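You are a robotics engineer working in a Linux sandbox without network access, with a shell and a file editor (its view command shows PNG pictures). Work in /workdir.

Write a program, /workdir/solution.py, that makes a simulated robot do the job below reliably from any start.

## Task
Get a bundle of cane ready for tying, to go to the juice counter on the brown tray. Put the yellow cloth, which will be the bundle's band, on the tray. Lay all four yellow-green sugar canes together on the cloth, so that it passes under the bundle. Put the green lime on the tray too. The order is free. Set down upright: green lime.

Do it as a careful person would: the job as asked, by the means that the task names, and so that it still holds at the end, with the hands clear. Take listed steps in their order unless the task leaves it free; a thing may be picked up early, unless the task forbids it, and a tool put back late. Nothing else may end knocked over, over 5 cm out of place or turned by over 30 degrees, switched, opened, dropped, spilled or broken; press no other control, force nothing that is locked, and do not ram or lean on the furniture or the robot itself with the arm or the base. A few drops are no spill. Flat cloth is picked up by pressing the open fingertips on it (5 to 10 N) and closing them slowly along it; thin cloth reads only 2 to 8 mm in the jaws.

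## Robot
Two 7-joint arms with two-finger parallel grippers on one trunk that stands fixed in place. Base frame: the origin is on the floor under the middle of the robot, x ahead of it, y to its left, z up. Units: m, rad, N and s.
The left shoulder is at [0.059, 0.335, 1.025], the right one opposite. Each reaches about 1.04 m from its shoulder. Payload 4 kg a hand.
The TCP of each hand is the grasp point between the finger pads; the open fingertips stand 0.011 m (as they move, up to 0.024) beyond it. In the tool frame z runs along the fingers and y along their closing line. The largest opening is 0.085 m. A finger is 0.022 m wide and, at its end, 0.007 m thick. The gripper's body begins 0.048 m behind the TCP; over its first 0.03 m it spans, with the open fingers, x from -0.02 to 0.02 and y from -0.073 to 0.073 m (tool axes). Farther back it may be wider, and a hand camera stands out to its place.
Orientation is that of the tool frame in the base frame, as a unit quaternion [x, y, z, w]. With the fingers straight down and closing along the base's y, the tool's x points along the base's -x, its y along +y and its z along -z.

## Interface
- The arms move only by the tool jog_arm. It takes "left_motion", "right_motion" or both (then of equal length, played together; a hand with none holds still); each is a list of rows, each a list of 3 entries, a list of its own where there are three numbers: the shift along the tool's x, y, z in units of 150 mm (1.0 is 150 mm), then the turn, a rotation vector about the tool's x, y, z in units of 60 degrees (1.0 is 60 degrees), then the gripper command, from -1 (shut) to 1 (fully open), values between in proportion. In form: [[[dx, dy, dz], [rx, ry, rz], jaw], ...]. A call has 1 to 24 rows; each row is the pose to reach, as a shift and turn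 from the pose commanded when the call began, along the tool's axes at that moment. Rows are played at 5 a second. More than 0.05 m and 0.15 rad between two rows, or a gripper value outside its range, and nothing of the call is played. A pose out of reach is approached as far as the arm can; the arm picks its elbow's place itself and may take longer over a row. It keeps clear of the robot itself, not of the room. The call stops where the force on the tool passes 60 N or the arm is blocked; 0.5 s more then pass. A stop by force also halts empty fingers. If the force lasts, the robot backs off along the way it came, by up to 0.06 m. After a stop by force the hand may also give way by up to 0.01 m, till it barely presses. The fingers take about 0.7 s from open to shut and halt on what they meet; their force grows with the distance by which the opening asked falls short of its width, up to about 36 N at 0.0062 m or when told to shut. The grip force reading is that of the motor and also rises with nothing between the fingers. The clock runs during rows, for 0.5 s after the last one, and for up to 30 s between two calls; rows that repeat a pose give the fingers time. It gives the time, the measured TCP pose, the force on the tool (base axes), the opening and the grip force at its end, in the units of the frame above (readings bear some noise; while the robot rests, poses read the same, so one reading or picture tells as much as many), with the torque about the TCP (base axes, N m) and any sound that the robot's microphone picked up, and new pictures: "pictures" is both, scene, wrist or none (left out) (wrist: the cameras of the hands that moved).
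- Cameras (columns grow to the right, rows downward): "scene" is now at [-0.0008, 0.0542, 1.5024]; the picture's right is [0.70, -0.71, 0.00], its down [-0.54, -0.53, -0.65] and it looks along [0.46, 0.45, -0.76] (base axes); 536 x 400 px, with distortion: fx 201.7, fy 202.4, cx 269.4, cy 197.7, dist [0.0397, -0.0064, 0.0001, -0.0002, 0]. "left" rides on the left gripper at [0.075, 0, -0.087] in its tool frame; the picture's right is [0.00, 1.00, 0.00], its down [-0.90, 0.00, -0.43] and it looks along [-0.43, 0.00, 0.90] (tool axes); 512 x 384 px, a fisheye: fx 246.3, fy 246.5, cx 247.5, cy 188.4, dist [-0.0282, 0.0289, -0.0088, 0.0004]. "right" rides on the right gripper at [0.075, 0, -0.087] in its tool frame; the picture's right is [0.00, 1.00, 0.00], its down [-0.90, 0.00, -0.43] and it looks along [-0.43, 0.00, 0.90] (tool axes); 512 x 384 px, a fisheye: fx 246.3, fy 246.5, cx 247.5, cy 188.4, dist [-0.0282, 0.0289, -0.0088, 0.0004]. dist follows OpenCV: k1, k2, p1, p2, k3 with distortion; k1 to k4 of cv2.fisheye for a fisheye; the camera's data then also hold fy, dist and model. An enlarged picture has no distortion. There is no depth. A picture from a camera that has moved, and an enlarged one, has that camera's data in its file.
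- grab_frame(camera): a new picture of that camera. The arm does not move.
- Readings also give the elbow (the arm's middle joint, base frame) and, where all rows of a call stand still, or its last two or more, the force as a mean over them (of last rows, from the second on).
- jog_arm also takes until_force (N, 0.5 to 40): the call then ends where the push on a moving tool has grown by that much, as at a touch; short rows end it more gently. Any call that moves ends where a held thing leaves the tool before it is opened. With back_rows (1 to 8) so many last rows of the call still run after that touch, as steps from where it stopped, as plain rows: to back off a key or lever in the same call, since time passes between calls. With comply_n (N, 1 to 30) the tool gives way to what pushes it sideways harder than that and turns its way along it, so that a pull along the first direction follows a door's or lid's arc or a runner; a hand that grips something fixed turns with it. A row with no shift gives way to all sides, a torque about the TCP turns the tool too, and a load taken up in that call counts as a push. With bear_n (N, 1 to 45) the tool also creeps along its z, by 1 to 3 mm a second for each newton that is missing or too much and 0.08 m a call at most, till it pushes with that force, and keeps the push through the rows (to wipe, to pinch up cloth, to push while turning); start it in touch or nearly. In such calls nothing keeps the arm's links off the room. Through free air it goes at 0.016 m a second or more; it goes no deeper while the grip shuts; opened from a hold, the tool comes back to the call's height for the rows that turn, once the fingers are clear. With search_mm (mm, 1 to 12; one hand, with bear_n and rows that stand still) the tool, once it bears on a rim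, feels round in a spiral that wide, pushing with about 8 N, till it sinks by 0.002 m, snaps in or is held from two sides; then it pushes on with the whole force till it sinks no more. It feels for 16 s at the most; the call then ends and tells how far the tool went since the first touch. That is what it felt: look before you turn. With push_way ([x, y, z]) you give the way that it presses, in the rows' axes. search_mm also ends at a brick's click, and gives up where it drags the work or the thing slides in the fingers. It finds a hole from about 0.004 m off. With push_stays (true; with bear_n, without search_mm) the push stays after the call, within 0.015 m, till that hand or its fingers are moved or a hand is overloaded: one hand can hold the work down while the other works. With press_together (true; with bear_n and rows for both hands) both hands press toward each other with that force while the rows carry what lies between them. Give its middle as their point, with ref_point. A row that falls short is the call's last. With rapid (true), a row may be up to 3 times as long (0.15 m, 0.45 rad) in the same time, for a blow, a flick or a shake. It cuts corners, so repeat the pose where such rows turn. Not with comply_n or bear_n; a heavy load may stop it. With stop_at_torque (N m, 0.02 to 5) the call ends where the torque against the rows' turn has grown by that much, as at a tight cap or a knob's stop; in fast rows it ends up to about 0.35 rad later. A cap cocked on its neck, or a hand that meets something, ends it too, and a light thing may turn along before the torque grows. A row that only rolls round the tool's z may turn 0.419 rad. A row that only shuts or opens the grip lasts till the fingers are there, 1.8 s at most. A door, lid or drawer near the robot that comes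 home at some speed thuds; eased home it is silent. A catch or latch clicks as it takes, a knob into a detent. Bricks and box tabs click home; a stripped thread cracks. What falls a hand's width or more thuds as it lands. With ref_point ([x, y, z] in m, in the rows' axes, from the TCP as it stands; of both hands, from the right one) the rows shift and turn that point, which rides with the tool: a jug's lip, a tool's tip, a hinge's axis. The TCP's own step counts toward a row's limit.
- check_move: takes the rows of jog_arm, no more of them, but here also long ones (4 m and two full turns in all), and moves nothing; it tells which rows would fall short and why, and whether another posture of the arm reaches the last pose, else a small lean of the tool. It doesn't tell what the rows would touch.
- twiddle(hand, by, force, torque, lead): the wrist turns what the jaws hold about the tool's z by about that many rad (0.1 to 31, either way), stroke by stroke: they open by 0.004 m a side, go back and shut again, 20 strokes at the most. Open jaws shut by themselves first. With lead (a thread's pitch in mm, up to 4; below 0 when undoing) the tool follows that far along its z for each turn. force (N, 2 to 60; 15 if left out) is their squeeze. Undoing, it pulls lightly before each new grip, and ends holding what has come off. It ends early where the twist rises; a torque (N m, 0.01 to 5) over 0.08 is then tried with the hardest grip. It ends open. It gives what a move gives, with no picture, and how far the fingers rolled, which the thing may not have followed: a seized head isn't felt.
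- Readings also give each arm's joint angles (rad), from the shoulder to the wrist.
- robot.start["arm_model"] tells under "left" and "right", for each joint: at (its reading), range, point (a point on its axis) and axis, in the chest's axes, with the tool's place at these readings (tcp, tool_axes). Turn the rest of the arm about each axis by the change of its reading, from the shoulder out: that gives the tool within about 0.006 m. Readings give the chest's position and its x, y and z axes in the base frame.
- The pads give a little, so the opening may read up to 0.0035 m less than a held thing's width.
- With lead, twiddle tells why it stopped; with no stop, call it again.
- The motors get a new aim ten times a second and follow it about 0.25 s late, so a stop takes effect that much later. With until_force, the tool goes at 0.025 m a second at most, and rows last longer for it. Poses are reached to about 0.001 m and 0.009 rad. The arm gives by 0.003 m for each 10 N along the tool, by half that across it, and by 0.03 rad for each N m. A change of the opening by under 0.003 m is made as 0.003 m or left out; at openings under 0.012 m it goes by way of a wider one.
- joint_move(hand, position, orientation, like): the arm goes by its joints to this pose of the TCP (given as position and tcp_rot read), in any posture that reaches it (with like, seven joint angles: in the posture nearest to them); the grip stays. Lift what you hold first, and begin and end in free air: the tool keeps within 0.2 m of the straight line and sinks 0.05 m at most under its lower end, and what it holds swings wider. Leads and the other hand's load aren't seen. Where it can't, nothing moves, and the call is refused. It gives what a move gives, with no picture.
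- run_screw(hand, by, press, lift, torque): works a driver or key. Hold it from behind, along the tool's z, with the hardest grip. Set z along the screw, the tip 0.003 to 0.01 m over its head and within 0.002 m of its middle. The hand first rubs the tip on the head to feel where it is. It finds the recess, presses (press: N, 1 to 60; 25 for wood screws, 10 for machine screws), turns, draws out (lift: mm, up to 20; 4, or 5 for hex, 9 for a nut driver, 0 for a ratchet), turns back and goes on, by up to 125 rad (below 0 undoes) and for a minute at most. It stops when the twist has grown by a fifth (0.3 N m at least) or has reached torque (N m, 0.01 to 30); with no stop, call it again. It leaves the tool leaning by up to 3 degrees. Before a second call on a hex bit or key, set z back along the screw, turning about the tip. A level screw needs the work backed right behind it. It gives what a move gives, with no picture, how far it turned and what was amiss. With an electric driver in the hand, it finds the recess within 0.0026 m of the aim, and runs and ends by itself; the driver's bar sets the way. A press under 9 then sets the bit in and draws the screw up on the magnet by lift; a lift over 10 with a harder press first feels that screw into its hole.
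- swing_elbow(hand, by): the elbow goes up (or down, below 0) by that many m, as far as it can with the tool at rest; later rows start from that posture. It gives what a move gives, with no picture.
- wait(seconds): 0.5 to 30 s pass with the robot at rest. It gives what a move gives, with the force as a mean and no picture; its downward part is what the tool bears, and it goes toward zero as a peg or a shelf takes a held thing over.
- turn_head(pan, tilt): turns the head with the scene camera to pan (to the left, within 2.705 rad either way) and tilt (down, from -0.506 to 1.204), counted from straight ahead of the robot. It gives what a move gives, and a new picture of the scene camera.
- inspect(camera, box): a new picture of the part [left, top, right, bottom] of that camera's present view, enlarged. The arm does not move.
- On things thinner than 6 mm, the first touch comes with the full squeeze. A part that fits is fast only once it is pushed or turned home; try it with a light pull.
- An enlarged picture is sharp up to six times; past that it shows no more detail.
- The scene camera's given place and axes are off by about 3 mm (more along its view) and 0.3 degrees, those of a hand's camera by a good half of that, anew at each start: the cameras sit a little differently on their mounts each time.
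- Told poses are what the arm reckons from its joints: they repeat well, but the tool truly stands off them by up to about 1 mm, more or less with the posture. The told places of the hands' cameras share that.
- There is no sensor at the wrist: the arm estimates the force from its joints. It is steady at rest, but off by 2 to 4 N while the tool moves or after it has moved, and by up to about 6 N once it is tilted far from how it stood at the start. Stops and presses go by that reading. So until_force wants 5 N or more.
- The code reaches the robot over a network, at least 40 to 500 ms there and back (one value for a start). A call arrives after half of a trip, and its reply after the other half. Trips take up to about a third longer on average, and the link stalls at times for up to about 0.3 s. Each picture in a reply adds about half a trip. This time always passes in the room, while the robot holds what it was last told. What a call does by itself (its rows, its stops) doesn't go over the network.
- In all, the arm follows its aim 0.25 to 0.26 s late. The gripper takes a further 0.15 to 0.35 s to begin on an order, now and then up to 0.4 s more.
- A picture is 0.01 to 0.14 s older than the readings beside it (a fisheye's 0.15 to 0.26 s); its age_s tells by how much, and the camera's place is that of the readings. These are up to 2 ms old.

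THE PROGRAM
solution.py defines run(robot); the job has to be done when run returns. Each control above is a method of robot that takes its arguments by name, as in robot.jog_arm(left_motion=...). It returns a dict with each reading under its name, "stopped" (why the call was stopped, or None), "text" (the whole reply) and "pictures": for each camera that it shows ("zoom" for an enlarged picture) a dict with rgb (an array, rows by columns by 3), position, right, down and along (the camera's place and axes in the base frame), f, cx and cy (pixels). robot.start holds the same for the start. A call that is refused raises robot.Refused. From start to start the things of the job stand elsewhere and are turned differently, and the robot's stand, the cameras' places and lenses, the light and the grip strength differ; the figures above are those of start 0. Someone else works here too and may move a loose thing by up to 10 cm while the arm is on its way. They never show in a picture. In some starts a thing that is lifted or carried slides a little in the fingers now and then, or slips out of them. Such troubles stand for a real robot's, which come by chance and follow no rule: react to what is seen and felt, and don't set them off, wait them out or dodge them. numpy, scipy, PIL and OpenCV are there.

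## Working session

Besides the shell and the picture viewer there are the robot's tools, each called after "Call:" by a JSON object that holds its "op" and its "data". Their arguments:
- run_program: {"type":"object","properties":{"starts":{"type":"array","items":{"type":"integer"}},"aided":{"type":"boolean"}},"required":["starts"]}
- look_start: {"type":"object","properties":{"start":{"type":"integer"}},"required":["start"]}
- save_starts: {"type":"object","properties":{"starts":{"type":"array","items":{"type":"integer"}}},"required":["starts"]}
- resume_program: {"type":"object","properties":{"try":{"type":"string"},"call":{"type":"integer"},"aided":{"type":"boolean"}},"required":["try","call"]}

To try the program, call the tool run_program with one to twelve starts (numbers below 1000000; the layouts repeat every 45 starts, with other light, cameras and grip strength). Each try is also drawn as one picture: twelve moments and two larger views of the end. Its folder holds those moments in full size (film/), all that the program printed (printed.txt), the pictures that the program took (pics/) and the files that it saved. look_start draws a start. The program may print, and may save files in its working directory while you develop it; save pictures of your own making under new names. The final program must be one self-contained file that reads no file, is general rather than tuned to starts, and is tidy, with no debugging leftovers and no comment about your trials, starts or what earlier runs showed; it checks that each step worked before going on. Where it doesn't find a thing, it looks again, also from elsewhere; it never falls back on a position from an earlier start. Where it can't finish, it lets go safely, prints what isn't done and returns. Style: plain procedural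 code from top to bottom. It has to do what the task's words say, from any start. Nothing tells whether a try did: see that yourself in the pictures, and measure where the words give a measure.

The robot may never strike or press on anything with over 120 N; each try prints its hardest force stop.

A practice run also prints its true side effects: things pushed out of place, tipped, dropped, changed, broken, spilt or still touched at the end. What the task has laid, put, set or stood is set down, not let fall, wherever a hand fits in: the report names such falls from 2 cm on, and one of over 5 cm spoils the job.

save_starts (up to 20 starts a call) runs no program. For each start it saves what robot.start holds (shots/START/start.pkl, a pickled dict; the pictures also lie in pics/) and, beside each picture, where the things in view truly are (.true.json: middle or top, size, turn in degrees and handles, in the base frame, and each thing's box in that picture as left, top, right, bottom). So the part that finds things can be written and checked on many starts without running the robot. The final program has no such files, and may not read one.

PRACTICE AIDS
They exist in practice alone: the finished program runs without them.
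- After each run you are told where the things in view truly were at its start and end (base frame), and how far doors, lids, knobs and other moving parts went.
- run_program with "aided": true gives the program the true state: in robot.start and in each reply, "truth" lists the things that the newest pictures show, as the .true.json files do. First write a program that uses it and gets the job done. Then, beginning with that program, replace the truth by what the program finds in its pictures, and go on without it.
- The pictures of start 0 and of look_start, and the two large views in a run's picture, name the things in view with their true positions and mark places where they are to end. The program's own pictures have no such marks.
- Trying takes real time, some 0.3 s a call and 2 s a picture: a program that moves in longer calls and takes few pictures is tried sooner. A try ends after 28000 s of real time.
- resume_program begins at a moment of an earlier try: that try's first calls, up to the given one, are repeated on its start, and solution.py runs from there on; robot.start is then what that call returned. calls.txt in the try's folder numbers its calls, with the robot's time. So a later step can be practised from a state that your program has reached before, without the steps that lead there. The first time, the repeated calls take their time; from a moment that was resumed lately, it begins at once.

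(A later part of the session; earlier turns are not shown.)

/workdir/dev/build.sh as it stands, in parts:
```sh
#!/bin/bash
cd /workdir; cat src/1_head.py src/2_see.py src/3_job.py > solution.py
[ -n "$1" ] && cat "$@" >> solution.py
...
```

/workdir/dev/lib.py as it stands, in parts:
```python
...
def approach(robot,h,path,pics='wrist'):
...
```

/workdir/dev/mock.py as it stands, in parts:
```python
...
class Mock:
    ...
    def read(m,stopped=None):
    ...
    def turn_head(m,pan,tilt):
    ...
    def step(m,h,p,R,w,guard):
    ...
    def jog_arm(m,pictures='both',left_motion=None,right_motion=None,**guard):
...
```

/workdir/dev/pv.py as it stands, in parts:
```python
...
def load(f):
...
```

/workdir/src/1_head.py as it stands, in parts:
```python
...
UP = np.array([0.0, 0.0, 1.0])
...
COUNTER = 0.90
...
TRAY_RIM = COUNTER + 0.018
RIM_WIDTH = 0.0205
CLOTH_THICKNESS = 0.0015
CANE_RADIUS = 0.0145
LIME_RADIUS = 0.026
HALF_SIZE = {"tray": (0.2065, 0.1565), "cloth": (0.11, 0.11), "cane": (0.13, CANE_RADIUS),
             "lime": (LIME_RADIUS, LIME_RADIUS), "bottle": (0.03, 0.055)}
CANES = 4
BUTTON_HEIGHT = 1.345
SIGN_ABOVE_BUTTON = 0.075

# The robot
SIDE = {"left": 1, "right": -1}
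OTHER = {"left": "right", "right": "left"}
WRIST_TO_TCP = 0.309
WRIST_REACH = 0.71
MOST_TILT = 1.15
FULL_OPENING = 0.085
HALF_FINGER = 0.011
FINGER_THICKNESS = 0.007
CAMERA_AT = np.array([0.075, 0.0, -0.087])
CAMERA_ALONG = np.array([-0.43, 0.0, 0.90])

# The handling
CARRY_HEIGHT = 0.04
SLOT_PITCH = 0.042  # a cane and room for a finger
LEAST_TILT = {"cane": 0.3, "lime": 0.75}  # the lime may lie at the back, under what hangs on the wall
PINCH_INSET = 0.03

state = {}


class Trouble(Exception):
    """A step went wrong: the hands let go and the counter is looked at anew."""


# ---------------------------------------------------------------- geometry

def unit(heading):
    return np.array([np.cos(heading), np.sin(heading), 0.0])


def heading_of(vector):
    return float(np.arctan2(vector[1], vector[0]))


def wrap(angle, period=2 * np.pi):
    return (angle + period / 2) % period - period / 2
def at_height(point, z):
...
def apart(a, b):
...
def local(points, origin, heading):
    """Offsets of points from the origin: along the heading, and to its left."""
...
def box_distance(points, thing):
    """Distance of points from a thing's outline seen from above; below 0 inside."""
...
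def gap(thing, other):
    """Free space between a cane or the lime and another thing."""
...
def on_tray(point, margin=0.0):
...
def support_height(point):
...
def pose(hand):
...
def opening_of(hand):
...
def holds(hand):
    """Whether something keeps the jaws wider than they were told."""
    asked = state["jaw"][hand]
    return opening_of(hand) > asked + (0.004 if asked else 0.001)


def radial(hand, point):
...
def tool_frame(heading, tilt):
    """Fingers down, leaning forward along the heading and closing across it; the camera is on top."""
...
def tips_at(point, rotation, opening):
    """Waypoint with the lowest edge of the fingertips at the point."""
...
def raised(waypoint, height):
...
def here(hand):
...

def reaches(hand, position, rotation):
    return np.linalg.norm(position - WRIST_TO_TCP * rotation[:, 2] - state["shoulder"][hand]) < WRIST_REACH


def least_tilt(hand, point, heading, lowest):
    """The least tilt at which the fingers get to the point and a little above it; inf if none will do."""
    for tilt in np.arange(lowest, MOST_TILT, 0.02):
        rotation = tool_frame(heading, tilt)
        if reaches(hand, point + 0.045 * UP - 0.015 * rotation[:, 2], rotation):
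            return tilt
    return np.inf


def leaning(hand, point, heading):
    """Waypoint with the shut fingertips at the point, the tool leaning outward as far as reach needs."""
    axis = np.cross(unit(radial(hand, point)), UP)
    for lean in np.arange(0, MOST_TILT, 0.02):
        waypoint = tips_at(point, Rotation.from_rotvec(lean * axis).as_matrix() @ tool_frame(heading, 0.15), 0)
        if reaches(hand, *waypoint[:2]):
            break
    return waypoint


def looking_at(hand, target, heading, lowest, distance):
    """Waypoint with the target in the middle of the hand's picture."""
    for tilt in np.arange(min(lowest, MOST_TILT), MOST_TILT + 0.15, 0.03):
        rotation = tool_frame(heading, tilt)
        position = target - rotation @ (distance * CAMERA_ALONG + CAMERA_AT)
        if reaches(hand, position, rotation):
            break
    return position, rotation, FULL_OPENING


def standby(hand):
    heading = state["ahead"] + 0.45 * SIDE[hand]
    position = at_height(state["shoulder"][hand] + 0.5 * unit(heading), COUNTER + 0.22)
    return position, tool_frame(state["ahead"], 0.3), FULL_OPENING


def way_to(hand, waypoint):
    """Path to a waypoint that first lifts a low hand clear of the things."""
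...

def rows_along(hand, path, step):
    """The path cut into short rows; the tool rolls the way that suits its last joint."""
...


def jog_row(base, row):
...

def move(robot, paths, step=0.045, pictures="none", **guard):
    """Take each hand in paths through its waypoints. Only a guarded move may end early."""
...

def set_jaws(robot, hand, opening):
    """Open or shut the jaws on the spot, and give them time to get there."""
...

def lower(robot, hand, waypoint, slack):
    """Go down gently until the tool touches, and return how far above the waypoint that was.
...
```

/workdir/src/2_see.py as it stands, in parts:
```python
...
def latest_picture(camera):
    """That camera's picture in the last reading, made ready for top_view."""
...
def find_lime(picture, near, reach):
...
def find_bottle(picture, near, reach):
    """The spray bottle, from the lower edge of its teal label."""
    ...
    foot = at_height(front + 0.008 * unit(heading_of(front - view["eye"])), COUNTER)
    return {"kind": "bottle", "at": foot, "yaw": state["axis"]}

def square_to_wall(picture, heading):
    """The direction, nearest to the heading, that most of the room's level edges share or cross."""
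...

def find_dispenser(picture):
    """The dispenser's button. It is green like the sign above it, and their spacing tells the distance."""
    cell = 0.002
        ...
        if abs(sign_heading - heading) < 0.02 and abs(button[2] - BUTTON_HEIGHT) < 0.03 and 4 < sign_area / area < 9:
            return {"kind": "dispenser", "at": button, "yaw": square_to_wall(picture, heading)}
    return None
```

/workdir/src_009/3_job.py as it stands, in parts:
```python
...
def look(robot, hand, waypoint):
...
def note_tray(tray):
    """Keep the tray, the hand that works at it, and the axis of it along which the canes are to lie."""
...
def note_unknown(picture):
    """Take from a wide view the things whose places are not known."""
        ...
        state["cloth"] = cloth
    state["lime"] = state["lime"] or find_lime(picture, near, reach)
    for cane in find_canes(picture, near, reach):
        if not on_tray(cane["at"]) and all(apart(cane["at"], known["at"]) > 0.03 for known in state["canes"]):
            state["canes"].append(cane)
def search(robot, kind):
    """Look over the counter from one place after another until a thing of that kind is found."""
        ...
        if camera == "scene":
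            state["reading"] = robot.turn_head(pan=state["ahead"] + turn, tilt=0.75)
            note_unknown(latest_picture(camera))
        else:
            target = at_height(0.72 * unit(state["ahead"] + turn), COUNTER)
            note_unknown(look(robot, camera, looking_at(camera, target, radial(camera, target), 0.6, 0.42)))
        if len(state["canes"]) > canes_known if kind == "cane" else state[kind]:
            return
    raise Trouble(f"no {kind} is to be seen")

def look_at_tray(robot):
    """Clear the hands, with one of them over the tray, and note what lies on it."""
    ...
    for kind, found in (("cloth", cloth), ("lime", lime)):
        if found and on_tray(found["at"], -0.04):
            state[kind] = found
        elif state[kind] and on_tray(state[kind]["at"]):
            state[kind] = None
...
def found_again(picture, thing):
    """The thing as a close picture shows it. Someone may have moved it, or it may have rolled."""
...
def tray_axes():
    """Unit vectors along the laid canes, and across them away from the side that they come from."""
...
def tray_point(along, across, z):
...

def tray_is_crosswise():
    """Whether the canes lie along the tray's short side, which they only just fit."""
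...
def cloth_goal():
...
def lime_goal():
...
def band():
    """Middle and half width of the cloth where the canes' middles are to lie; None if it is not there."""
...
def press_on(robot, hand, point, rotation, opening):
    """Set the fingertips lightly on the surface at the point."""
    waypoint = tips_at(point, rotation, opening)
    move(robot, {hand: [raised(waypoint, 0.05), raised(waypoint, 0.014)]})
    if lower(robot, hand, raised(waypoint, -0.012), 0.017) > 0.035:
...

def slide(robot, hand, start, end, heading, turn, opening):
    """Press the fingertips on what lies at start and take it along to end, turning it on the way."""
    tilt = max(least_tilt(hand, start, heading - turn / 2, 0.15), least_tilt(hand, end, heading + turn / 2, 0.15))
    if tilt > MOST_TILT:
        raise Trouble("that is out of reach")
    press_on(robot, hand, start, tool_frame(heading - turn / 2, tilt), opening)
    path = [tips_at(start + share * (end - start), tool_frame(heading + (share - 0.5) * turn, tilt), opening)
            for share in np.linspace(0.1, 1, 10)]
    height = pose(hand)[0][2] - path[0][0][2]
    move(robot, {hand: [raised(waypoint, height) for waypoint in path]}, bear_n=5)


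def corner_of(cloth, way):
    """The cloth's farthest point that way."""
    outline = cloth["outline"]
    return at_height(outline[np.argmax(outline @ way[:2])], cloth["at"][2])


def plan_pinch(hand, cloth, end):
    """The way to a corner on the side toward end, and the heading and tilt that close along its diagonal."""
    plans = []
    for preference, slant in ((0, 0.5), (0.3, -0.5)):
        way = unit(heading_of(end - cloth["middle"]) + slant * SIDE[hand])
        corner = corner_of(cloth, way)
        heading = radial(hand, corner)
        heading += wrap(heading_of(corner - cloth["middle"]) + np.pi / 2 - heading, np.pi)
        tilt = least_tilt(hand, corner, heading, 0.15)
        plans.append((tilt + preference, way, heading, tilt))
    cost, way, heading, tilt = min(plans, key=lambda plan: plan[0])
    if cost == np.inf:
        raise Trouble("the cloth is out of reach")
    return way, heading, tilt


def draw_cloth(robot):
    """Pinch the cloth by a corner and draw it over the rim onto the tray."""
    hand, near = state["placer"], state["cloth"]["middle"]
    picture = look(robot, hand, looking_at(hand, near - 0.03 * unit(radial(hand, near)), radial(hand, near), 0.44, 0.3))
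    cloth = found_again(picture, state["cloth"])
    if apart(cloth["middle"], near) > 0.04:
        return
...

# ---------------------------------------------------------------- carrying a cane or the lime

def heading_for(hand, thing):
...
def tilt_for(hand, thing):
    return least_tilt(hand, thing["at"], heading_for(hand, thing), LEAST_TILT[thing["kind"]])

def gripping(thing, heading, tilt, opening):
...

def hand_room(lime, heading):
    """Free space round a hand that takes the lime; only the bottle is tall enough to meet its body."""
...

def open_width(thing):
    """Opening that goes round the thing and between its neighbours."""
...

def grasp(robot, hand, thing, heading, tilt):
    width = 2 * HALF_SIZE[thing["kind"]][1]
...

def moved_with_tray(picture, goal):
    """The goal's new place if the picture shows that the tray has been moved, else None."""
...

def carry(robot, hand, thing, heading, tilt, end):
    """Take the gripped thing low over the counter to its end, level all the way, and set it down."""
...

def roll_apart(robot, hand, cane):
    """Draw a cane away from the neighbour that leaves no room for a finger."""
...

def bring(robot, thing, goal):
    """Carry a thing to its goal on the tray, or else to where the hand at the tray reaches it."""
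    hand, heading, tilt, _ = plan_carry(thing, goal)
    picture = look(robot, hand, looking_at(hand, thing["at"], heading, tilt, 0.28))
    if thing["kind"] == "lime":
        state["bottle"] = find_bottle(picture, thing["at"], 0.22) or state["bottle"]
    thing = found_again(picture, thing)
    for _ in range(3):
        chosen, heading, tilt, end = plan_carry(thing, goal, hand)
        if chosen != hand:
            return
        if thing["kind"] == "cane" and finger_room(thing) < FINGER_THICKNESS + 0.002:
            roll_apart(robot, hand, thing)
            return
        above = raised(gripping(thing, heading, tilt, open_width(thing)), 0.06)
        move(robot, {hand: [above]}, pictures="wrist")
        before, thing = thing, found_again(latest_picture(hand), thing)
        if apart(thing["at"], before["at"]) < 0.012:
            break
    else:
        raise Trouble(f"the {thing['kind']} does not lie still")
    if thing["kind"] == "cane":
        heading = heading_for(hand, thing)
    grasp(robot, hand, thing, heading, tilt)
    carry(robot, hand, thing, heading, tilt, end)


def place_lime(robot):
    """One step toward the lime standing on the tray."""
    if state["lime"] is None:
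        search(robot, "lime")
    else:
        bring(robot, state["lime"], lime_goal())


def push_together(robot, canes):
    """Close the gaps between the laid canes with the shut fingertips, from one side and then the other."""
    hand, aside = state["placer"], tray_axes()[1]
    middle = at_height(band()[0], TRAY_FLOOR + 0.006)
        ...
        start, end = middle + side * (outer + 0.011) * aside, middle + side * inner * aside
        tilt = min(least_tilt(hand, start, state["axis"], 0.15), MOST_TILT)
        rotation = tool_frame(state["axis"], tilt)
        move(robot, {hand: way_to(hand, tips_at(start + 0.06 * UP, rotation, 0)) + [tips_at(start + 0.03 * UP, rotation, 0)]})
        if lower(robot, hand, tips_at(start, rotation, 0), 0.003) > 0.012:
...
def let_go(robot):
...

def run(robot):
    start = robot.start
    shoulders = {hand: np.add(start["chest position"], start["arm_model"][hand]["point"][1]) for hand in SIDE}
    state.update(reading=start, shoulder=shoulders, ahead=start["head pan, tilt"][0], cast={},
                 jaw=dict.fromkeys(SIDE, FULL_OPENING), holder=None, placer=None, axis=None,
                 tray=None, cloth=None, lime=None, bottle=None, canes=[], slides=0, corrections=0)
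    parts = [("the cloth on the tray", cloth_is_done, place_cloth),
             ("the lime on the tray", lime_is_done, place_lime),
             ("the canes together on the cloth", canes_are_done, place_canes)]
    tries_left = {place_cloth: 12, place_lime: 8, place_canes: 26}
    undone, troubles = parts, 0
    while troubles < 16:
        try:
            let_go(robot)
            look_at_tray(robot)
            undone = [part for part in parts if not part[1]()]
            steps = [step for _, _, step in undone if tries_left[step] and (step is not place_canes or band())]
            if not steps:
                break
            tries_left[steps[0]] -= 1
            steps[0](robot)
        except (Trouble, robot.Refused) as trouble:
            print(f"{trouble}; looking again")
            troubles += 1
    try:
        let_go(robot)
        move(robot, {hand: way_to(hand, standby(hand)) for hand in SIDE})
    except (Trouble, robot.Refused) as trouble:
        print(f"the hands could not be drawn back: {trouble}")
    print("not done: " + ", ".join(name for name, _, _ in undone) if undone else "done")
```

```bash
cd /workdir && python3 - <<'E'
h=open('src/1_head.py').read()
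def rep(s,a,b):
    assert s.count(a)==1,(s.count(a),a); return s.replace(a,b)
def between(s,a,b,new):
    i=s.index(a); j=s.index(b,i) if b else len(s); return s[:i]+new+s[j:]
h=between(h,'HALF_SIZE = {','state = {}','''CANES = 4
HALF_SIZE = {"tray": (0.2065, 0.1565), "cloth": (0.11, 0.11), "cane": (0.13, CANE_RADIUS),
             "lime": (LIME_RADIUS, LIME_RADIUS), "bottle": (0.03, 0.055),
             "nozzle": (0.022, 0.011), "spout": (0.11, 0.011), "dispenser": (0.06, 0.085), "wall": (0.05, 2.0)}
HEIGHTS = {"cane": (0, 0.92), "bottle": (0, 1.17), "nozzle": (1.09, 1.2), "spout": (1.145, 1.3),
           "dispenser": (1.26, 1.5), "wall": (0, 2.0)}

# The dispenser on the wall, whose spout juts out low over the counter
BUTTON_HEIGHT = 1.345
SIGN_ABOVE_BUTTON = 0.076
BEHIND_BUTTON = {"nozzle": -0.14, "spout": -0.02, "dispenser": 0.055, "wall": 0.16}

# The robot
SIDE = {"left": 1, "right": -1}
OTHER = {"left": "right", "right": "left"}
WRIST_TO_TCP = 0.309
WRIST_REACH = (0.27, 0.71)
LEAST_TILT, MOST_TILT = 0.15, 1.15
FULL_OPENING = 0.085
HALF_FINGER = 0.011
FINGER_THICKNESS = 0.007
CAMERA_AT = np.array([0.075, 0.0, -0.087])
CAMERA_ALONG = np.array([-0.43, 0.0, 0.90])
HAND_BALLS = np.array([  # x, y, z in the tool frame and radius: fingers, knuckles, cameras, body, wrist
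    (0, -0.035, 0.005, 0.012), (0, 0.035, 0.005, 0.012), (0, -0.052, -0.04, 0.018), (0, 0.052, -0.04, 0.018),
    (0, -0.052, -0.08, 0.018), (0, 0.052, -0.08, 0.018), (0.083, 0, -0.101, 0.019), (0.06, -0.03, -0.155, 0.019),
    (0.06, 0, -0.155, 0.019), (0.06, 0.03, -0.155, 0.019), (-0.036, 0, -0.104, 0.024), (0, 0, -0.125, 0.04),
    (0, 0, -0.17, 0.04), (0, 0, -0.215, 0.04), (0, 0, -0.26, 0.046), (0, 0, -0.31, 0.06)])

# The handling
TRAVEL_HEIGHT = COUNTER + 0.1
CARRY_LIFT = 0.046
SAFE_GAP = 0.025
GRIP_TILT = 0.3
SLOT_PITCH = 0.042  # a cane and room for a finger
PINCH_INSET = 0.04
PINCH_LIFT = 0.06
CORNER_DEPTHS = (0.01, 0.04)

''')
h=between(h,'def reaches(','def rows_along(','''def reaches(hand, position, rotation):
    wrist = position - WRIST_TO_TCP * rotation[:, 2]
    return WRIST_REACH[0] < np.linalg.norm(wrist - state["shoulder"][hand]) < WRIST_REACH[1]


def least_tilt(hand, point, heading, lowest=LEAST_TILT):
    """The least tilt at which the fingers get to the point and a little above it; inf if none will do."""
    for tilt in np.arange(lowest, MOST_TILT, 0.02):
        rotation = tool_frame(heading, tilt)
        if reaches(hand, point + 0.05 * UP - 0.015 * rotation[:, 2], rotation):
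            return tilt
    return np.inf


def looking_at(hand, target, heading, lowest, distance):
    """Waypoint with the target in the middle of the hand's picture."""
    for tilt in np.arange(lowest, MOST_TILT + 0.15, 0.03):
        rotation = tool_frame(heading, tilt)
        position = target - rotation @ (distance * CAMERA_ALONG + CAMERA_AT)
        if reaches(hand, position, rotation):
            break
    return position, rotation, FULL_OPENING


def standby(hand):
    """Waypoint out of the head's view of the counter, and far from the wall."""
    position = state["shoulder"][hand] + 0.42 * unit(state["ahead"] + 0.45 * SIDE[hand])
    return at_height(position, COUNTER + 0.21), tool_frame(state["ahead"], LEAST_TILT), FULL_OPENING


def ball_centres(waypoint):
    return waypoint[0] + HAND_BALLS[:, :3] @ waypoint[1].T


def clearances(path, things):
    """Free space between the hand and the things, every centimetre along a path."""
    centres = np.concatenate([np.linspace(ball_centres(a), ball_centres(b), int(np.linalg.norm(b[0] - a[0]) / 0.01) + 2)
                              for a, b in zip(path, path[1:])])
    gaps = np.ones(len(centres))
    for thing in things:
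        low, high = HEIGHTS[thing["kind"]]
        level, upright = box_distance(centres, thing), np.maximum(low - centres[..., 2], centres[..., 2] - high)
        outside = np.hypot(np.maximum(level, 0), np.maximum(upright, 0)) + np.minimum(np.maximum(level, upright), 0)
        gaps = np.minimum(gaps, (outside - HAND_BALLS[:, 3]).min(axis=1))
    return gaps


def tall_things():
    return state["fixtures"] + ([state["bottle"]] if state["bottle"] else [])


def drawn_forward(points):
    """The shift, straight away from the wall, that brings the points in front of the spout."""
    if not state["fixtures"]:
        return np.zeros(3)
    nozzle = state["fixtures"][0]
    return -max(0, np.max(local(points, nozzle["at"], nozzle["yaw"])[0]) + 0.07) * unit(nozzle["yaw"])


def ways_out(waypoint, height):
    """Ways up to that height: straight up, up and then away from the wall, or away and then up."""
    position, rotation, opening = waypoint
    up, away = max(0, height - position[2]) * UP, drawn_forward(ball_centres(waypoint))
    clear = np.minimum(up, 0.01)
    return [[(position + shift, rotation, opening) for shift in shifts]
            for shifts in ((0, up), (0, up, up + away), (0, clear, clear + away, up + away))]


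def way_to(hand, waypoint, height=TRAVEL_HEIGHT):
    """Path to a waypoint over the low things and round the tall ones."""
    def cost(path):
        gaps = clearances(path, tall_things())
        return np.maximum(0, SAFE_GAP + 0.01 - gaps).sum() + 1e-4 * len(gaps)

    path = min((out + back[::-1] for out in ways_out(here(hand), height) for back in ways_out(waypoint, height)),
               key=cost)
    return [b for a, b in zip(path, path[1:-1]) if np.linalg.norm(b[0] - a[0]) > 0.003] + [waypoint]


''')
h=between(h,'def move(','def set_jaws(','''def move(robot, paths, step=0.045, pictures="none", miss=0.03, **guard):
    """Take each hand in paths through its waypoints. Only a guarded move may end early."""
    rows = {hand: rows_along(hand, path, step) for hand, path in paths.items()}
    count = max(map(len, rows.values())) + (0 if guard else 2)
    rows = {hand: rows[hand] + rows[hand][-1:] * (count - len(rows[hand])) for hand in rows}
    base = {hand: pose(hand) for hand in rows}
    for first in range(0, count, 24):
        last = min(first + 24, count)
        motions = {hand + "_motion": [jog_row(base[hand], row) for row in rows[hand][first:last]] for hand in rows}
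        reply = state["reading"] = robot.jog_arm(**motions, pictures=pictures if last == count else "none", **guard)
        base = {hand: rows[hand][last - 1] for hand in rows}
        state["jaw"].update({hand: base[hand][2] for hand in rows})
        if reply["stopped"] and guard:
            return
        if reply["stopped"]:
            raise Trouble(reply["stopped"])
    for hand in rows:
        if not guard and np.linalg.norm(pose(hand)[0] - base[hand][0]) > miss:
            raise Trouble(f"the {hand} hand fell short")


def untwist(robot, hand):
    """Bring an arm back to its plain posture, elbow up, if its joints have wound away from that."""
    def plain(position, rotation):
        return [-SIDE[hand] * radial(hand, position - WRIST_TO_TCP * rotation[:, 2]), 0.5, 0, 1.4, 0, 1.0, 0]

    joints = np.array(state["reading"][hand + "_joint angles"])
    if joints[5] > 0.25 and np.abs(joints - plain(*pose(hand)))[[0, 2, 4]].max() < 1.0:
        return
    position, rotation, _ = standby(hand)
    move(robot, {hand: way_to(hand, standby(hand))}, miss=np.inf)
    try:
        state["reading"] = robot.joint_move(hand=hand, position=position.tolist(), like=plain(position, rotation),
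                                            orientation=Rotation.from_matrix(rotation).as_quat().tolist())
    except robot.Refused as refusal:
        print(f"the {hand} arm keeps its posture: {refusal}")


''')
h=between(h,'def lower(',None,'''def feel_to(robot, hand, waypoint, slack):
    """Go on gently until the tool touches, and return how far short of the waypoint that was.

    The force reading wanders, so a touch more than slack before it is tried once more, a little harder.
    """
    for force in (5, 8):
        move(robot, {hand: [waypoint]}, step=0.005, until_force=force)
        short = np.linalg.norm(pose(hand)[0] - waypoint[0])
        if short < slack:
            break
    return short


''')
h=rep(h,'''    asked = state["jaw"][hand]
    return opening_of(hand) > asked + (0.004 if asked else 0.001)''','''    asked = state["jaw"][hand]
    return opening_of(hand) > asked + (0.004 if asked else 0.0003)''')
open('src/1_head.py','w').write(h)

s=open('src/2_see.py').read()
s=rep(s,'def find_dispenser(picture):\n    """The dispenser\'s button. It is green like the sign above it, and their spacing tells the distance."""',
 'def find_fixtures(picture):\n    """The dispenser\'s parts and the wall. The spacing of its green button and sign tells the distance."""')
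s=rep(s,'''            return {"kind": "dispenser", "at": button, "yaw": square_to_wall(picture, heading)}
    return None''','''            yaw = square_to_wall(picture, heading)
            return [{"kind": kind, "at": button + depth * unit(yaw), "yaw": yaw} for kind, depth in BEHIND_BUTTON.items()]
    return []''')
s=rep(s,'''    return {"kind": "bottle", "at": foot, "yaw": state["axis"]}''','''    return {"kind": "bottle", "at": foot, "yaw": state["fixtures"][0]["yaw"] if state["fixtures"] else state["ahead"]}''')
open('src/2_see.py','w').write(s.rstrip('\n')+'\n\n\n')

j=open('src/3_job.py').read()
j=j.replace('lower(robot','feel_to(robot')
j=rep(j,'''    state["lime"] = state["lime"] or find_lime(picture, near, reach)
''','''    state["lime"] = state["lime"] or find_lime(picture, near, reach)
    state["bottle"] = state["bottle"] or find_bottle(picture, near, reach)
''')
j=rep(j,'''            state["reading"] = robot.turn_head(pan=state["ahead"] + turn, tilt=0.75)
            note_unknown(latest_picture(camera))
''','''            state["reading"] = robot.turn_head(pan=state["ahead"] + turn, tilt=0.6)
            picture = latest_picture(camera)
            state["fixtures"] = state["fixtures"] or find_fixtures(picture)
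''')
j=rep(j,'''            note_unknown(look(robot, camera, looking_at(camera, target, radial(camera, target), 0.6, 0.42)))
''','''            picture = look(robot, camera, looking_at(camera, target, radial(camera, target), 0.6, 0.42))
        note_unknown(picture)
''')
j=rep(j,'''raise Trouble(f"no {kind} is to be seen")''','''raise Trouble(f"the search for the {kind} found nothing")''')
j=rep(j,'''        if found and on_tray(found["at"], -0.04):
            state[kind] = found
        elif state[kind] and on_tray(state[kind]["at"]):''','''        if found and on_tray(found["at"], -0.04 if kind == "lime" else -0.2):
            state[kind] = found
        elif state[kind] and on_tray(state[kind]["at"]):''')
j=rep(j,'''def tray_is_crosswise():''','''def tray_offsets(point):
    return tuple((point - state["tray"]["at"]) @ axis for axis in tray_axes())


def tray_is_crosswise():''')
j=between(j,'def slide(robot','# ---------------------------------------------------------------- carrying','''def slide(robot, hand, start, end, heading, turn, opening):
    """Press the fingertips on what lies at start and take it along to end, turning it on the way."""
    tilt = max(least_tilt(hand, start, heading - turn / 2), least_tilt(hand, end, heading + turn / 2))
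    if tilt > MOST_TILT:
        raise Trouble("that is out of reach")
    press_on(robot, hand, start, tool_frame(heading - turn / 2, tilt), opening)
    path = [tips_at(start + share * (end - start), tool_frame(heading + (share - 0.5) * turn, tilt), opening)
            for share in np.linspace(0, 1, 13)]
    height = pose(hand)[0][2] - path[0][0][2]
    move(robot, {hand: [raised(waypoint, height) for waypoint in path[1:]]}, bear_n=5)


def leading_corner(cloth, end):
    """The cloth's corner on the side toward the tray, at its far end (1) or its near end (-1)."""
    ahead, aside = tray_axes()
    return at_height(cloth["outline"][np.argmax(cloth["outline"] @ (aside + end * ahead)[:2])], cloth["at"][2])


def entry_offsets(cloth):
    """Where the cloth is to cross the tray's rim, as offsets from the tray's middle."""
    along, across = HALF_SIZE["tray"][::-1] if tray_is_crosswise() else HALF_SIZE["tray"]
    play = max(0, along - RIM_WIDTH - HALF_SIZE["cloth"][0] - 0.025)
    return np.clip(tray_offsets(cloth["at"])[0], -play, play), -across


def lift_corner(robot, cloth, end, depth):
    """Pinch a leading corner of the cloth and lay it that far inside the tray's rim."""
    hand, heading = state["placer"], state["axis"]
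    along, rim = entry_offsets(cloth)
    goal = tray_point(along + end * (HALF_SIZE["cloth"][0] - 0.03), rim + RIM_WIDTH + depth, TRAY_RIM + 0.003)
    corner = leading_corner(cloth, end)
    inward = PINCH_INSET * unit(heading_of(cloth["middle"] - corner))
    tilt = max(least_tilt(hand, point + 0.02 * UP, heading) for point in (corner + inward, goal))
    if tilt > MOST_TILT:
        raise Trouble("the cloth is out of reach")
    rotation = tool_frame(heading, tilt)
    picture = look(robot, hand, tips_at(corner + inward - 0.09 * rotation[:, 2], rotation, FULL_OPENING))
    before, corner = corner, leading_corner(found_again(picture, cloth), end)
    if apart(corner, before) > 0.02:
        raise Trouble("the cloth has been moved")
    start = at_height(corner + inward, COUNTER + CLOTH_THICKNESS)
    press_on(robot, hand, start, rotation, 0.03)
    state["holder"] = hand
    move(robot, {hand: [(*pose(hand), opening) for opening in (0.02, 0.01, 0.0)]}, bear_n=7)
    if not holds(hand):
        raise Trouble("the pinch caught no cloth")
    path = [at_height(point, COUNTER + PINCH_LIFT) for point in (start, start + 0.8 * (goal - start))] + [goal]
    move(robot, {hand: [tips_at(point, rotation, 0) for point in path]}, step=0.015)
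    set_jaws(robot, hand, 0.035)
    state["holder"] = None


def place_cloth(robot):
    """One step toward the cloth lying flat and square on the tray.

    Dragged against the rim it would fold under, so its leading corners are lifted in one by one first.
    """
    if state["cloth"] is None:
        search(robot, "cloth")
        return
    hand, cloth = state["placer"], state["cloth"]
    if not on_tray(cloth["middle"], RIM_WIDTH):
        target = cloth["middle"] - 0.03 * unit(state["axis"])
        cloth = found_again(look(robot, hand, looking_at(hand, target, state["axis"], 0.44, 0.3)), cloth)
    turn = wrap(state["axis"] - cloth["yaw"], np.pi / 2)
    along, rim = entry_offsets(cloth)
    ready = tray_point(along, rim - 0.025 - HALF_SIZE["cloth"][0], cloth["at"][2])
    corners = {end: leading_corner(cloth, end) for end in (1, -1)}
    outside = [end for end in corners if tray_offsets(corners[end])[1] < rim + RIM_WIDTH]
    if on_tray(cloth["middle"], RIM_WIDTH + 0.06):
        state["slides"] += 1
        slide(robot, hand, cloth["at"], cloth_goal(), radial(hand, cloth["at"]), turn, FULL_OPENING)
    elif not outside:
        hem = tray_offsets((corners[1] + corners[-1]) / 2)
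        start = tray_point(hem[0], max(hem[1] - 0.025, rim + RIM_WIDTH + 0.015), cloth_goal()[2])
        end = cloth_goal() + (HALF_SIZE["cloth"][0] - hem[1] + tray_offsets(start)[1]) * tray_axes()[1]
        slide(robot, hand, start, end, state["axis"], 0.0, 0.0)
    elif len(outside) == 2 and (apart(cloth["at"], ready) > 0.025 or abs(turn) > 0.2) and state["line-ups"] < 2:
        state["line-ups"] += 1
        slide(robot, hand, cloth["at"], ready, radial(hand, cloth["at"]), turn, FULL_OPENING)
    else:
        lift_corner(robot, cloth, outside[0], CORNER_DEPTHS[2 - len(outside)])


''')
j=rep(j,'''    move(robot, {hand: [raised(waypoint, 0.05), raised(waypoint, 0.014)]})''','''    move(robot, {hand: way_to(hand, raised(waypoint, 0.045)) + [raised(waypoint, 0.02)]})''')
j=rep(j,'heading_for(hand, thing), LEAST_TILT[thing["kind"]])','heading_for(hand, thing), GRIP_TILT)')
j=between(j,'def hand_room(','def open_width(','')
j=between(j,'def grasp(','def moved_with_tray(','''def approach(thing, heading, tilt, slope):
    """Waypoints for a first look at the thing, a close look and the grip, on a line of that slope."""
    position, rotation, opening = gripping(thing, heading, tilt, open_width(thing))
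    back = np.sin(slope) * UP - np.cos(slope) * unit(heading)
    return [(position + 0.17 * back, rotation, FULL_OPENING), (position + 0.065 * back, rotation, opening),
            (position, rotation, opening)]


def room_for(hand, thing, path):
    """Least free space round the hand on its way in to the thing, and on its way out with it."""
    things = tall_things() + (state["canes"] if thing["kind"] == "lime" else [])
    rooms = [clearances(path, things).min()]
    for waypoint, height in ((path[0], TRAVEL_HEIGHT), (path[-1], path[-1][0][2] + CARRY_LIFT)):
        ways = [way for way in ways_out(waypoint, height)[1:] if all(reaches(hand, *step[:2]) for step in way)]
        rooms.append(max((clearances(way, things).min() for way in ways), default=-1))
    return min(rooms)


def relay_place(thing, goal):
    """A free place at the counter's front, on the way to the tray, that suits both hands."""
    start = thing["at"] + drawn_forward(thing["at"])
    places = []
    for share in np.arange(0.1, 0.9, 0.04):
        point = start + share * (cloth_goal() - start)
        place = dict(goal, at=at_height(point, COUNTER + HALF_SIZE[thing["kind"]][1]))
        room = 0.04 if thing["kind"] == "cane" else 0.06
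        if all(gap(place, other) > room for other in neighbours(thing) + [state["tray"]]):
            spread = max(apart(point, state["shoulder"][hand]) for hand in SIDE)
            places.append((sum(min(tilt_for(hand, place), 2) for hand in SIDE) + 0.3 * spread, place))
    return min(places, key=lambda option: option[0])[1] if places else None


def ways_to_take(thing, goal):
    """Each (cost, hand, heading, tilt, slope, end) that gets the thing to its goal or to a place on the way.

    Where a thing has been missed, another heading or tilt is preferred.
    """
    placer, relay, is_lime = state["placer"], relay_place(thing, goal), thing["kind"] == "lime"
    options = [(placer, goal, max(0.9, tilt_for(placer, goal)), 0.0)]
    if relay:
        second_leg = max(tilt_for(placer, relay), tilt_for(placer, goal))
        options += [(hand, relay, MOST_TILT, second_leg) for hand in SIDE]
    liked = (0, 0.5, -0.5)[state["misses"] % 3]
    for hand, end, most, extra in options:
        for turn in np.arange(-0.9, 0.91, 0.15) if is_lime else [0.0]:
            heading = heading_for(hand, thing) + turn
            least = max(least_tilt(hand, thing["at"], heading, GRIP_TILT), tilt_for(hand, end))
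            for tilt in [*np.arange(least, most, 0.1), most] if least <= most <= MOST_TILT else []:
                cost = tilt + extra + 0.3 * abs(turn - liked * is_lime)
                yield cost, hand, heading, tilt, min(np.pi / 2, np.pi / 2 + 0.26 - tilt), end
                if is_lime and tilt > 0.9:  # level, under the spout
                    yield cost + 0.1, hand, heading, tilt, 0.1, end


def plan_carry(thing, goal, ready_hand=None):
    """The best way to take a thing: its "hand", "heading", "tilt", "slope", "end" and the "room" it has."""
    best = {"cost": np.inf}
    for cost, hand, heading, tilt, slope, end in sorted(ways_to_take(thing, goal), key=lambda way: way[0]):
        cost += 0.15 * (hand != ready_hand)
        if cost < best["cost"]:
            room = room_for(hand, thing, approach(thing, heading, tilt, slope))
            cost += 40 * max(0, SAFE_GAP - room)
        if cost < best["cost"]:
            best = {"cost": cost, "hand": hand, "heading": heading, "tilt": tilt, "slope": slope, "end": end,
                    "room": room}
    return best if best.get("room", -1) > 0 else None


def grasp(robot, hand, thing, waypoint):
    width = 2 * HALF_SIZE[thing["kind"]][1]
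    state["misses"] += 1
    if feel_to(robot, hand, waypoint, 0.003) > 0.55 * width:
        raise Trouble(f"the fingers did not get round the {thing['kind']}")
    state["holder"] = hand
    set_jaws(robot, hand, width - 0.014)
    if not holds(hand) or abs(opening_of(hand) - width) > 0.009:
        raise Trouble(f"the {thing['kind']} is not rightly in the jaws")
    state["misses"] = 0


''')
j=between(j,'def carry(','def roll_apart(','''def carry(robot, hand, thing, tilt, end):
    """Take the gripped thing low over the counter to its end, level all the way, and set it down."""
    kind, height = thing["kind"], pose(hand)[0][2] + CARRY_LIFT
    try:
        for _ in range(3):
            landing = gripping(end, heading_for(hand, end), tilt, state["jaw"][hand])
            path = way_to(hand, raised(landing, height - landing[0][2]), height)
            move(robot, {hand: path}, step=0.03, pictures="wrist" if on_tray(end["at"]) else "none")
            if not holds(hand):
                raise Trouble(f"the {kind} has slipped out")
            end = on_tray(end["at"]) and moved_with_tray(latest_picture(hand), end)
            if not end:
                break
        feel_to(robot, hand, raised(landing, -0.004), 0.009)
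    finally:
        position, rotation = pose(hand)
        thing.update(at=at_height(position, support_height(position) + HALF_SIZE[kind][1]),
                     yaw=heading_of(rotation[:, 0]))
    set_jaws(robot, hand, open_width(thing))
    state["holder"] = None


''')
j=between(j,'def bring(','def place_lime(','''def bring(robot, thing, goal):
    """Carry a thing to its goal on the tray, or else to where the hand at the tray takes it well."""
    hand, stage = None, 0
    for _ in range(5):
        plan = plan_carry(thing, goal, hand)
        if plan is None:
            state[thing["kind"]] = None
            raise Trouble(f"no hand gets at the {thing['kind']}")
        if hand not in (None, plan["hand"]):
            return
        hand, path = plan["hand"], approach(thing, plan["heading"], plan["tilt"], plan["slope"])
        if stage == 1 and thing["kind"] == "cane" and finger_room(thing) < FINGER_THICKNESS + 0.002:
            roll_apart(robot, hand, thing)
            return
        move(robot, {hand: way_to(hand, path[stage], COUNTER if stage else TRAVEL_HEIGHT)}, pictures="wrist")
        picture = latest_picture(hand)
        if stage == 0 and thing["kind"] == "lime":
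            state["bottle"] = find_bottle(picture, thing["at"], 0.22) or state["bottle"]
        before, thing = thing, found_again(picture, thing)
        moved = apart(thing["at"], before["at"])
        if stage == 1 and moved < 0.008:
            break
        stage = int(moved < 0.03)
    else:
        raise Trouble(f"the {thing['kind']} does not lie still")
    heading = heading_for(hand, thing) if thing["kind"] == "cane" else plan["heading"]
    path = approach(thing, heading, plan["tilt"], plan["slope"])
    move(robot, {hand: [path[1]]})
    grasp(robot, hand, thing, path[2])
    carry(robot, hand, thing, plan["tilt"], plan["end"])


def lime_is_hemmed_in():
    plan = state["lime"] and plan_carry(state["lime"], lime_goal())
    return state["lime"] is not None and (plan is None or plan["room"] < SAFE_GAP - 0.005)


''')
j=rep(j,'least_tilt(hand, start, state["axis"], 0.15)','least_tilt(hand, start, state["axis"])')
j=rep(j,'''way_to(hand, tips_at(start + 0.06 * UP, rotation, 0)) + [tips_at(start + 0.03 * UP, rotation, 0)]})''','''way_to(hand, tips_at(start + 0.03 * UP, rotation, 0))})''')
j=between(j,'def run(robot):',None,'''def run(robot):
    start = robot.start
    shoulders = {hand: np.add(start["chest position"], start["arm_model"][hand]["point"][1]) for hand in SIDE}
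    state.update(reading=start, shoulder=shoulders, ahead=start["head pan, tilt"][0], cast={},
                 jaw=dict.fromkeys(SIDE, FULL_OPENING), holder=None, placer=None, axis=None, tray=None, cloth=None,
                 lime=None, bottle=None, canes=[], fixtures=[], slides=0, corrections=0, misses=0)
    state["line-ups"] = 0
    try:
        search(robot, "fixtures")
    except (Trouble, robot.Refused) as trouble:
        print(f"{trouble}; going on")
    parts = [("the cloth on the tray", cloth_is_done, place_cloth),
             ("the lime on the tray", lime_is_done, place_lime),
             ("the canes together on the cloth", canes_are_done, place_canes)]
    tries_left = {place_cloth: 16, place_lime: 9, place_canes: 26}
    undone, troubles = parts, 0
    while troubles < 16:
        try:
            let_go(robot)
            for hand in SIDE:
                untwist(robot, hand)
            look_at_tray(robot)
            undone = [part for part in parts if not part[1]()]
            steps = [step for _, _, step in undone if tries_left[step] and (step is not place_canes or band())]
            if not steps:
                break
            if steps == [place_lime, place_canes] and lime_is_hemmed_in():
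                steps.reverse()
            tries_left[steps[0]] -= 1
            steps[0](robot)
        except (Trouble, robot.Refused) as trouble:
            print(f"{trouble}; looking again")
            troubles += 1
    try:
        let_go(robot)
        move(robot, {hand: way_to(hand, standby(hand)) for hand in SIDE})
    except (Trouble, robot.Refused) as trouble:
        print(f"the hands could not be drawn back: {trouble}")
    print("not done: " + ", ".join(name for name, _, _ in undone) if undone else "done")
''')
open('src/3_job.py','w').write(j)
E
sh dev/build.sh; python3 -m pyflakes solution.py 2>/dev/null | head; cat > dev/tplan.py <<'E'
import sys,pickle,time; sys.path.insert(0,'/workdir/dev')
from tab2 import *
exec(open('solution.py').read())
def setup(s):
    T=things(s); st=pickle.load(open(f'shots/{s}/start.pkl','rb'))
    cl=[t for t in T if 'cloth' in t['name']][0]['centre']; ca=[t for t in T if 'cane' in t['name']]
    a=np.radians(ca[0]['yaw']+90); a=(a+np.pi/2)%np.pi-np.pi/2
    B=lambda u,v,z=0.9: at_height(np.array(cl)+(u-0.647)*unit(a)+(v+0.002)*unit(a+np.pi/2),z)
    state.clear(); state.update(reading=st,shoulder={h:np.add(st["chest position"], st["arm_model"][h]["point"][1]) for h in SIDE},ahead=st['head pan, tilt'][0],cast={},jaw=dict.fromkeys(SIDE,0.085),placer=None,misses=0,tray=None)
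    tr=[t for t in T if 'tray' in t['name']]
    note_tray({'kind':'tray','at':np.array(tr[0].get('centre',tr[0].get('top'))),'yaw':np.radians(tr[0]['yaw']+90)} if tr else {'kind':'tray','at':B(0.62,0.41),'yaw':a})
    state['fixtures']=[{'kind':k,'at':B(1.01+d,-0.2),'yaw':a} for k,d in BEHIND_BUTTON.items()]
    state['bottle']={'kind':'bottle','at':B(0.995,0.05),'yaw':a}
    state['canes']=[{'kind':'cane','at':B(0.75,v,0.9145),'yaw':a} for v in (-0.16,-0.225,-0.29,-0.35)]
    state['lime']={'kind':'lime','at':np.array([t for t in T if 'lime' in t['name']][0]['centre']),'yaw':0.}
    return a,B
def show(p,a,goal): return None if p is None else '%s h%+.2f t%.2f s%.1f %s room %.3f'%(p['hand'][0],p['heading']-a,p['tilt'],p['slope'],'goal ' if p['end'] is goal else 'relay',p['room'])
if __name__=='__main__':
  for s in range(30):
    a,B=setup(s); g=lime_goal(); t=time.time()
    p=plan_carry(state['lime'],g); dt=time.time()-t
    ks=[]; slot={'kind':'cane','at':cloth_goal()+0.0145*UP,'yaw':state['axis']}
    lime=state['lime']; state['lime']=None
    for c in list(state['canes']):
        q=plan_carry(c,slot); ks.append(q and '%s%.1f/%d'%(q['hand'][0],q['tilt'],q['room']*1000)); state['canes'].remove(c) if False else state['canes'].pop(0)
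    state['lime']=lime
    p2=plan_carry(lime,g)
    print(s,show(p,a,g),'|',show(p2,a,g) if show(p2,a,g)!=show(p,a,g) else '',ks,'%.1fs'%dt)
E
python3 dev/tplan.py
```

```text
1229 solution.py
0 l h-0.94 t0.90 s0.9 goal  room 0.015 | l h-0.79 t0.90 s0.9 goal  room 0.021 ['l0.3/41', 'l0.3/35', 'l0.4/84', 'l0.5/141'] 0.4s
1 r h-0.21 t0.96 s0.9 relay room 0.001 | r h-0.21 t1.15 s0.7 relay room 0.024 ['l0.7/92', 'r0.4/49', 'r0.3/76', 'r0.3/122'] 0.2s
2 r h-0.24 t0.60 s1.2 relay room 0.018 |  ['l0.7/101', 'l0.7/98', 'l0.7/121', 'l0.8/170'] 0.5s
3 l h-0.23 t0.78 s1.1 goal  room 0.059 |  ['r0.5/61', 'r0.4/54', 'r0.4/86', 'r0.4/132'] 0.0s
4 l h-0.29 t0.64 s1.2 goal  room 0.043 |  ['r0.4/53', 'r0.3/35', 'r0.3/76', 'r0.3/122'] 0.0s
5 r h+0.28 t0.82 s1.0 relay room 0.046 | r h+0.28 t0.82 s1.0 relay room 0.064 ['r0.5/61', 'r0.4/54', 'r0.4/84', 'r0.4/135'] 0.0s
6 l h-0.47 t0.76 s1.1 goal  room 0.027 | l h-0.47 t0.76 s1.1 goal  room 0.073 ['r0.4/53', 'r0.3/35', 'r0.3/76', 'r0.3/122'] 0.0s
7 l h-0.27 t0.56 s1.3 goal  room 0.072 |  ['r0.3/41', 'r0.3/35', 'r0.3/76', 'r0.3/122'] 0.0s
8 r h-0.38 t0.82 s1.0 relay room 0.026 |  ['l0.7/98', 'l0.8/101', 'l0.8/131', 'r0.3/122'] 0.2s
9 l h-0.35 t0.56 s1.3 goal  room 0.109 |  ['r0.4/53', 'r0.3/35', 'r0.3/76', 'r0.3/122'] 0.0s
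10 r h-0.27 t1.04 s0.8 relay room 0.005 | r h-0.27 t1.15 s0.7 relay room 0.023 ['r0.4/53', 'r0.3/35', 'r0.3/76', 'r0.3/122'] 0.2s
11 l h-0.39 t0.92 s0.9 relay room 0.023 | r h+0.34 t0.84 s1.0 relay room 0.035 ['l0.7/101', 'r0.5/60', 'r0.4/86', 'r0.4/135'] 0.1s
12 l h-0.16 t0.60 s1.2 goal  room 0.081 |  ['l0.6/81', 'r0.4/49', 'r0.3/76', 'r0.3/122'] 0.0s
13 l h-0.21 t0.56 s1.3 goal  room 0.048 |  ['l0.6/81', 'r0.3/35', 'r0.3/76', 'r0.3/122'] 0.0s
14 r h+0.08 t0.64 s1.2 relay room 0.016 |  ['l0.7/101', 'l0.7/98', 'l0.7/121', 'l0.8/170'] 0.3s
15 None |  ['r0.4/53', 'r0.3/35', 'r0.3/76', 'r0.3/122'] 0.0s
16 r h+0.12 t0.90 s0.9 relay room 0.026 | r h-0.03 t0.82 s1.0 relay room 0.037 ['r0.4/53', 'r0.3/35', 'r0.3/76', 'r0.3/122'] 0.1s
17 l h-0.36 t0.64 s1.2 goal  room 0.067 |  ['r0.3/41', 'r0.3/35', 'r0.3/76', 'r0.3/122'] 0.0s
18 l h-0.26 t0.56 s1.3 goal  room 0.091 |  ['l0.6/81', 'r0.3/35', 'r0.3/76', 'r0.3/122'] 0.0s
19 l h-0.28 t0.78 s1.1 goal  room 0.059 |  ['l0.7/101', 'r0.5/60', 'r0.4/86', 'r0.4/135'] 0.0s
20 r h+0.17 t1.10 s0.7 relay room 0.026 |  ['l0.6/81', 'r0.4/49', 'r0.3/76', 'r0.3/122'] 0.1s
21 l h-0.46 t0.66 s1.2 goal  room 0.045 | l h-0.46 t0.66 s1.2 goal  room 0.092 ['r0.4/53', 'r0.3/35', 'r0.3/76', 'r0.3/122'] 0.0s
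22 None | r h-0.27 t1.15 s0.1 relay room 0.023 ['r0.4/53', 'r0.3/35', 'r0.3/76', 'r0.3/122'] 0.1s
23 l h-0.46 t0.62 s1.2 goal  room 0.057 | l h-0.46 t0.62 s1.2 goal  room 0.102 ['r0.4/53', 'r0.3/35', 'r0.3/76', 'r0.3/122'] 0.0s
24 l h-0.33 t0.64 s1.2 goal  room 0.090 |  ['l0.6/81', 'r0.3/35', 'r0.3/76', 'r0.3/122'] 0.0s
25 l h-0.18 t0.78 s1.1 goal  room 0.045 |  ['l0.7/101', 'r0.5/63', 'r0.5/90', 'r0.4/137'] 0.0s
26 r h+0.31 t0.84 s1.0 relay room 0.018 |  ['r0.4/53', 'r0.3/35', 'r0.3/76', 'r0.3/122'] 0.1s
27 l h-0.44 t0.68 s1.2 goal  room 0.059 | l h-0.44 t0.68 s1.2 goal  room 0.080 ['r0.4/53', 'r0.3/35', 'r0.3/76', 'r0.3/122'] 0.0s
28 l h-0.86 t0.74 s1.1 goal  room 0.024 | l h-0.56 t0.70 s1.1 goal  room 0.096 ['r0.3/41', 'r0.3/35', 'r0.3/76', 'r0.3/122'] 0.1s
29 r h+0.18 t0.90 s0.9 relay room 0.021 | l h-0.41 t0.90 s0.9 relay room 0.037 ['l0.6/81', 'r0.4/49', 'r0.3/76', 'r0.3/122'] 0.1s
```

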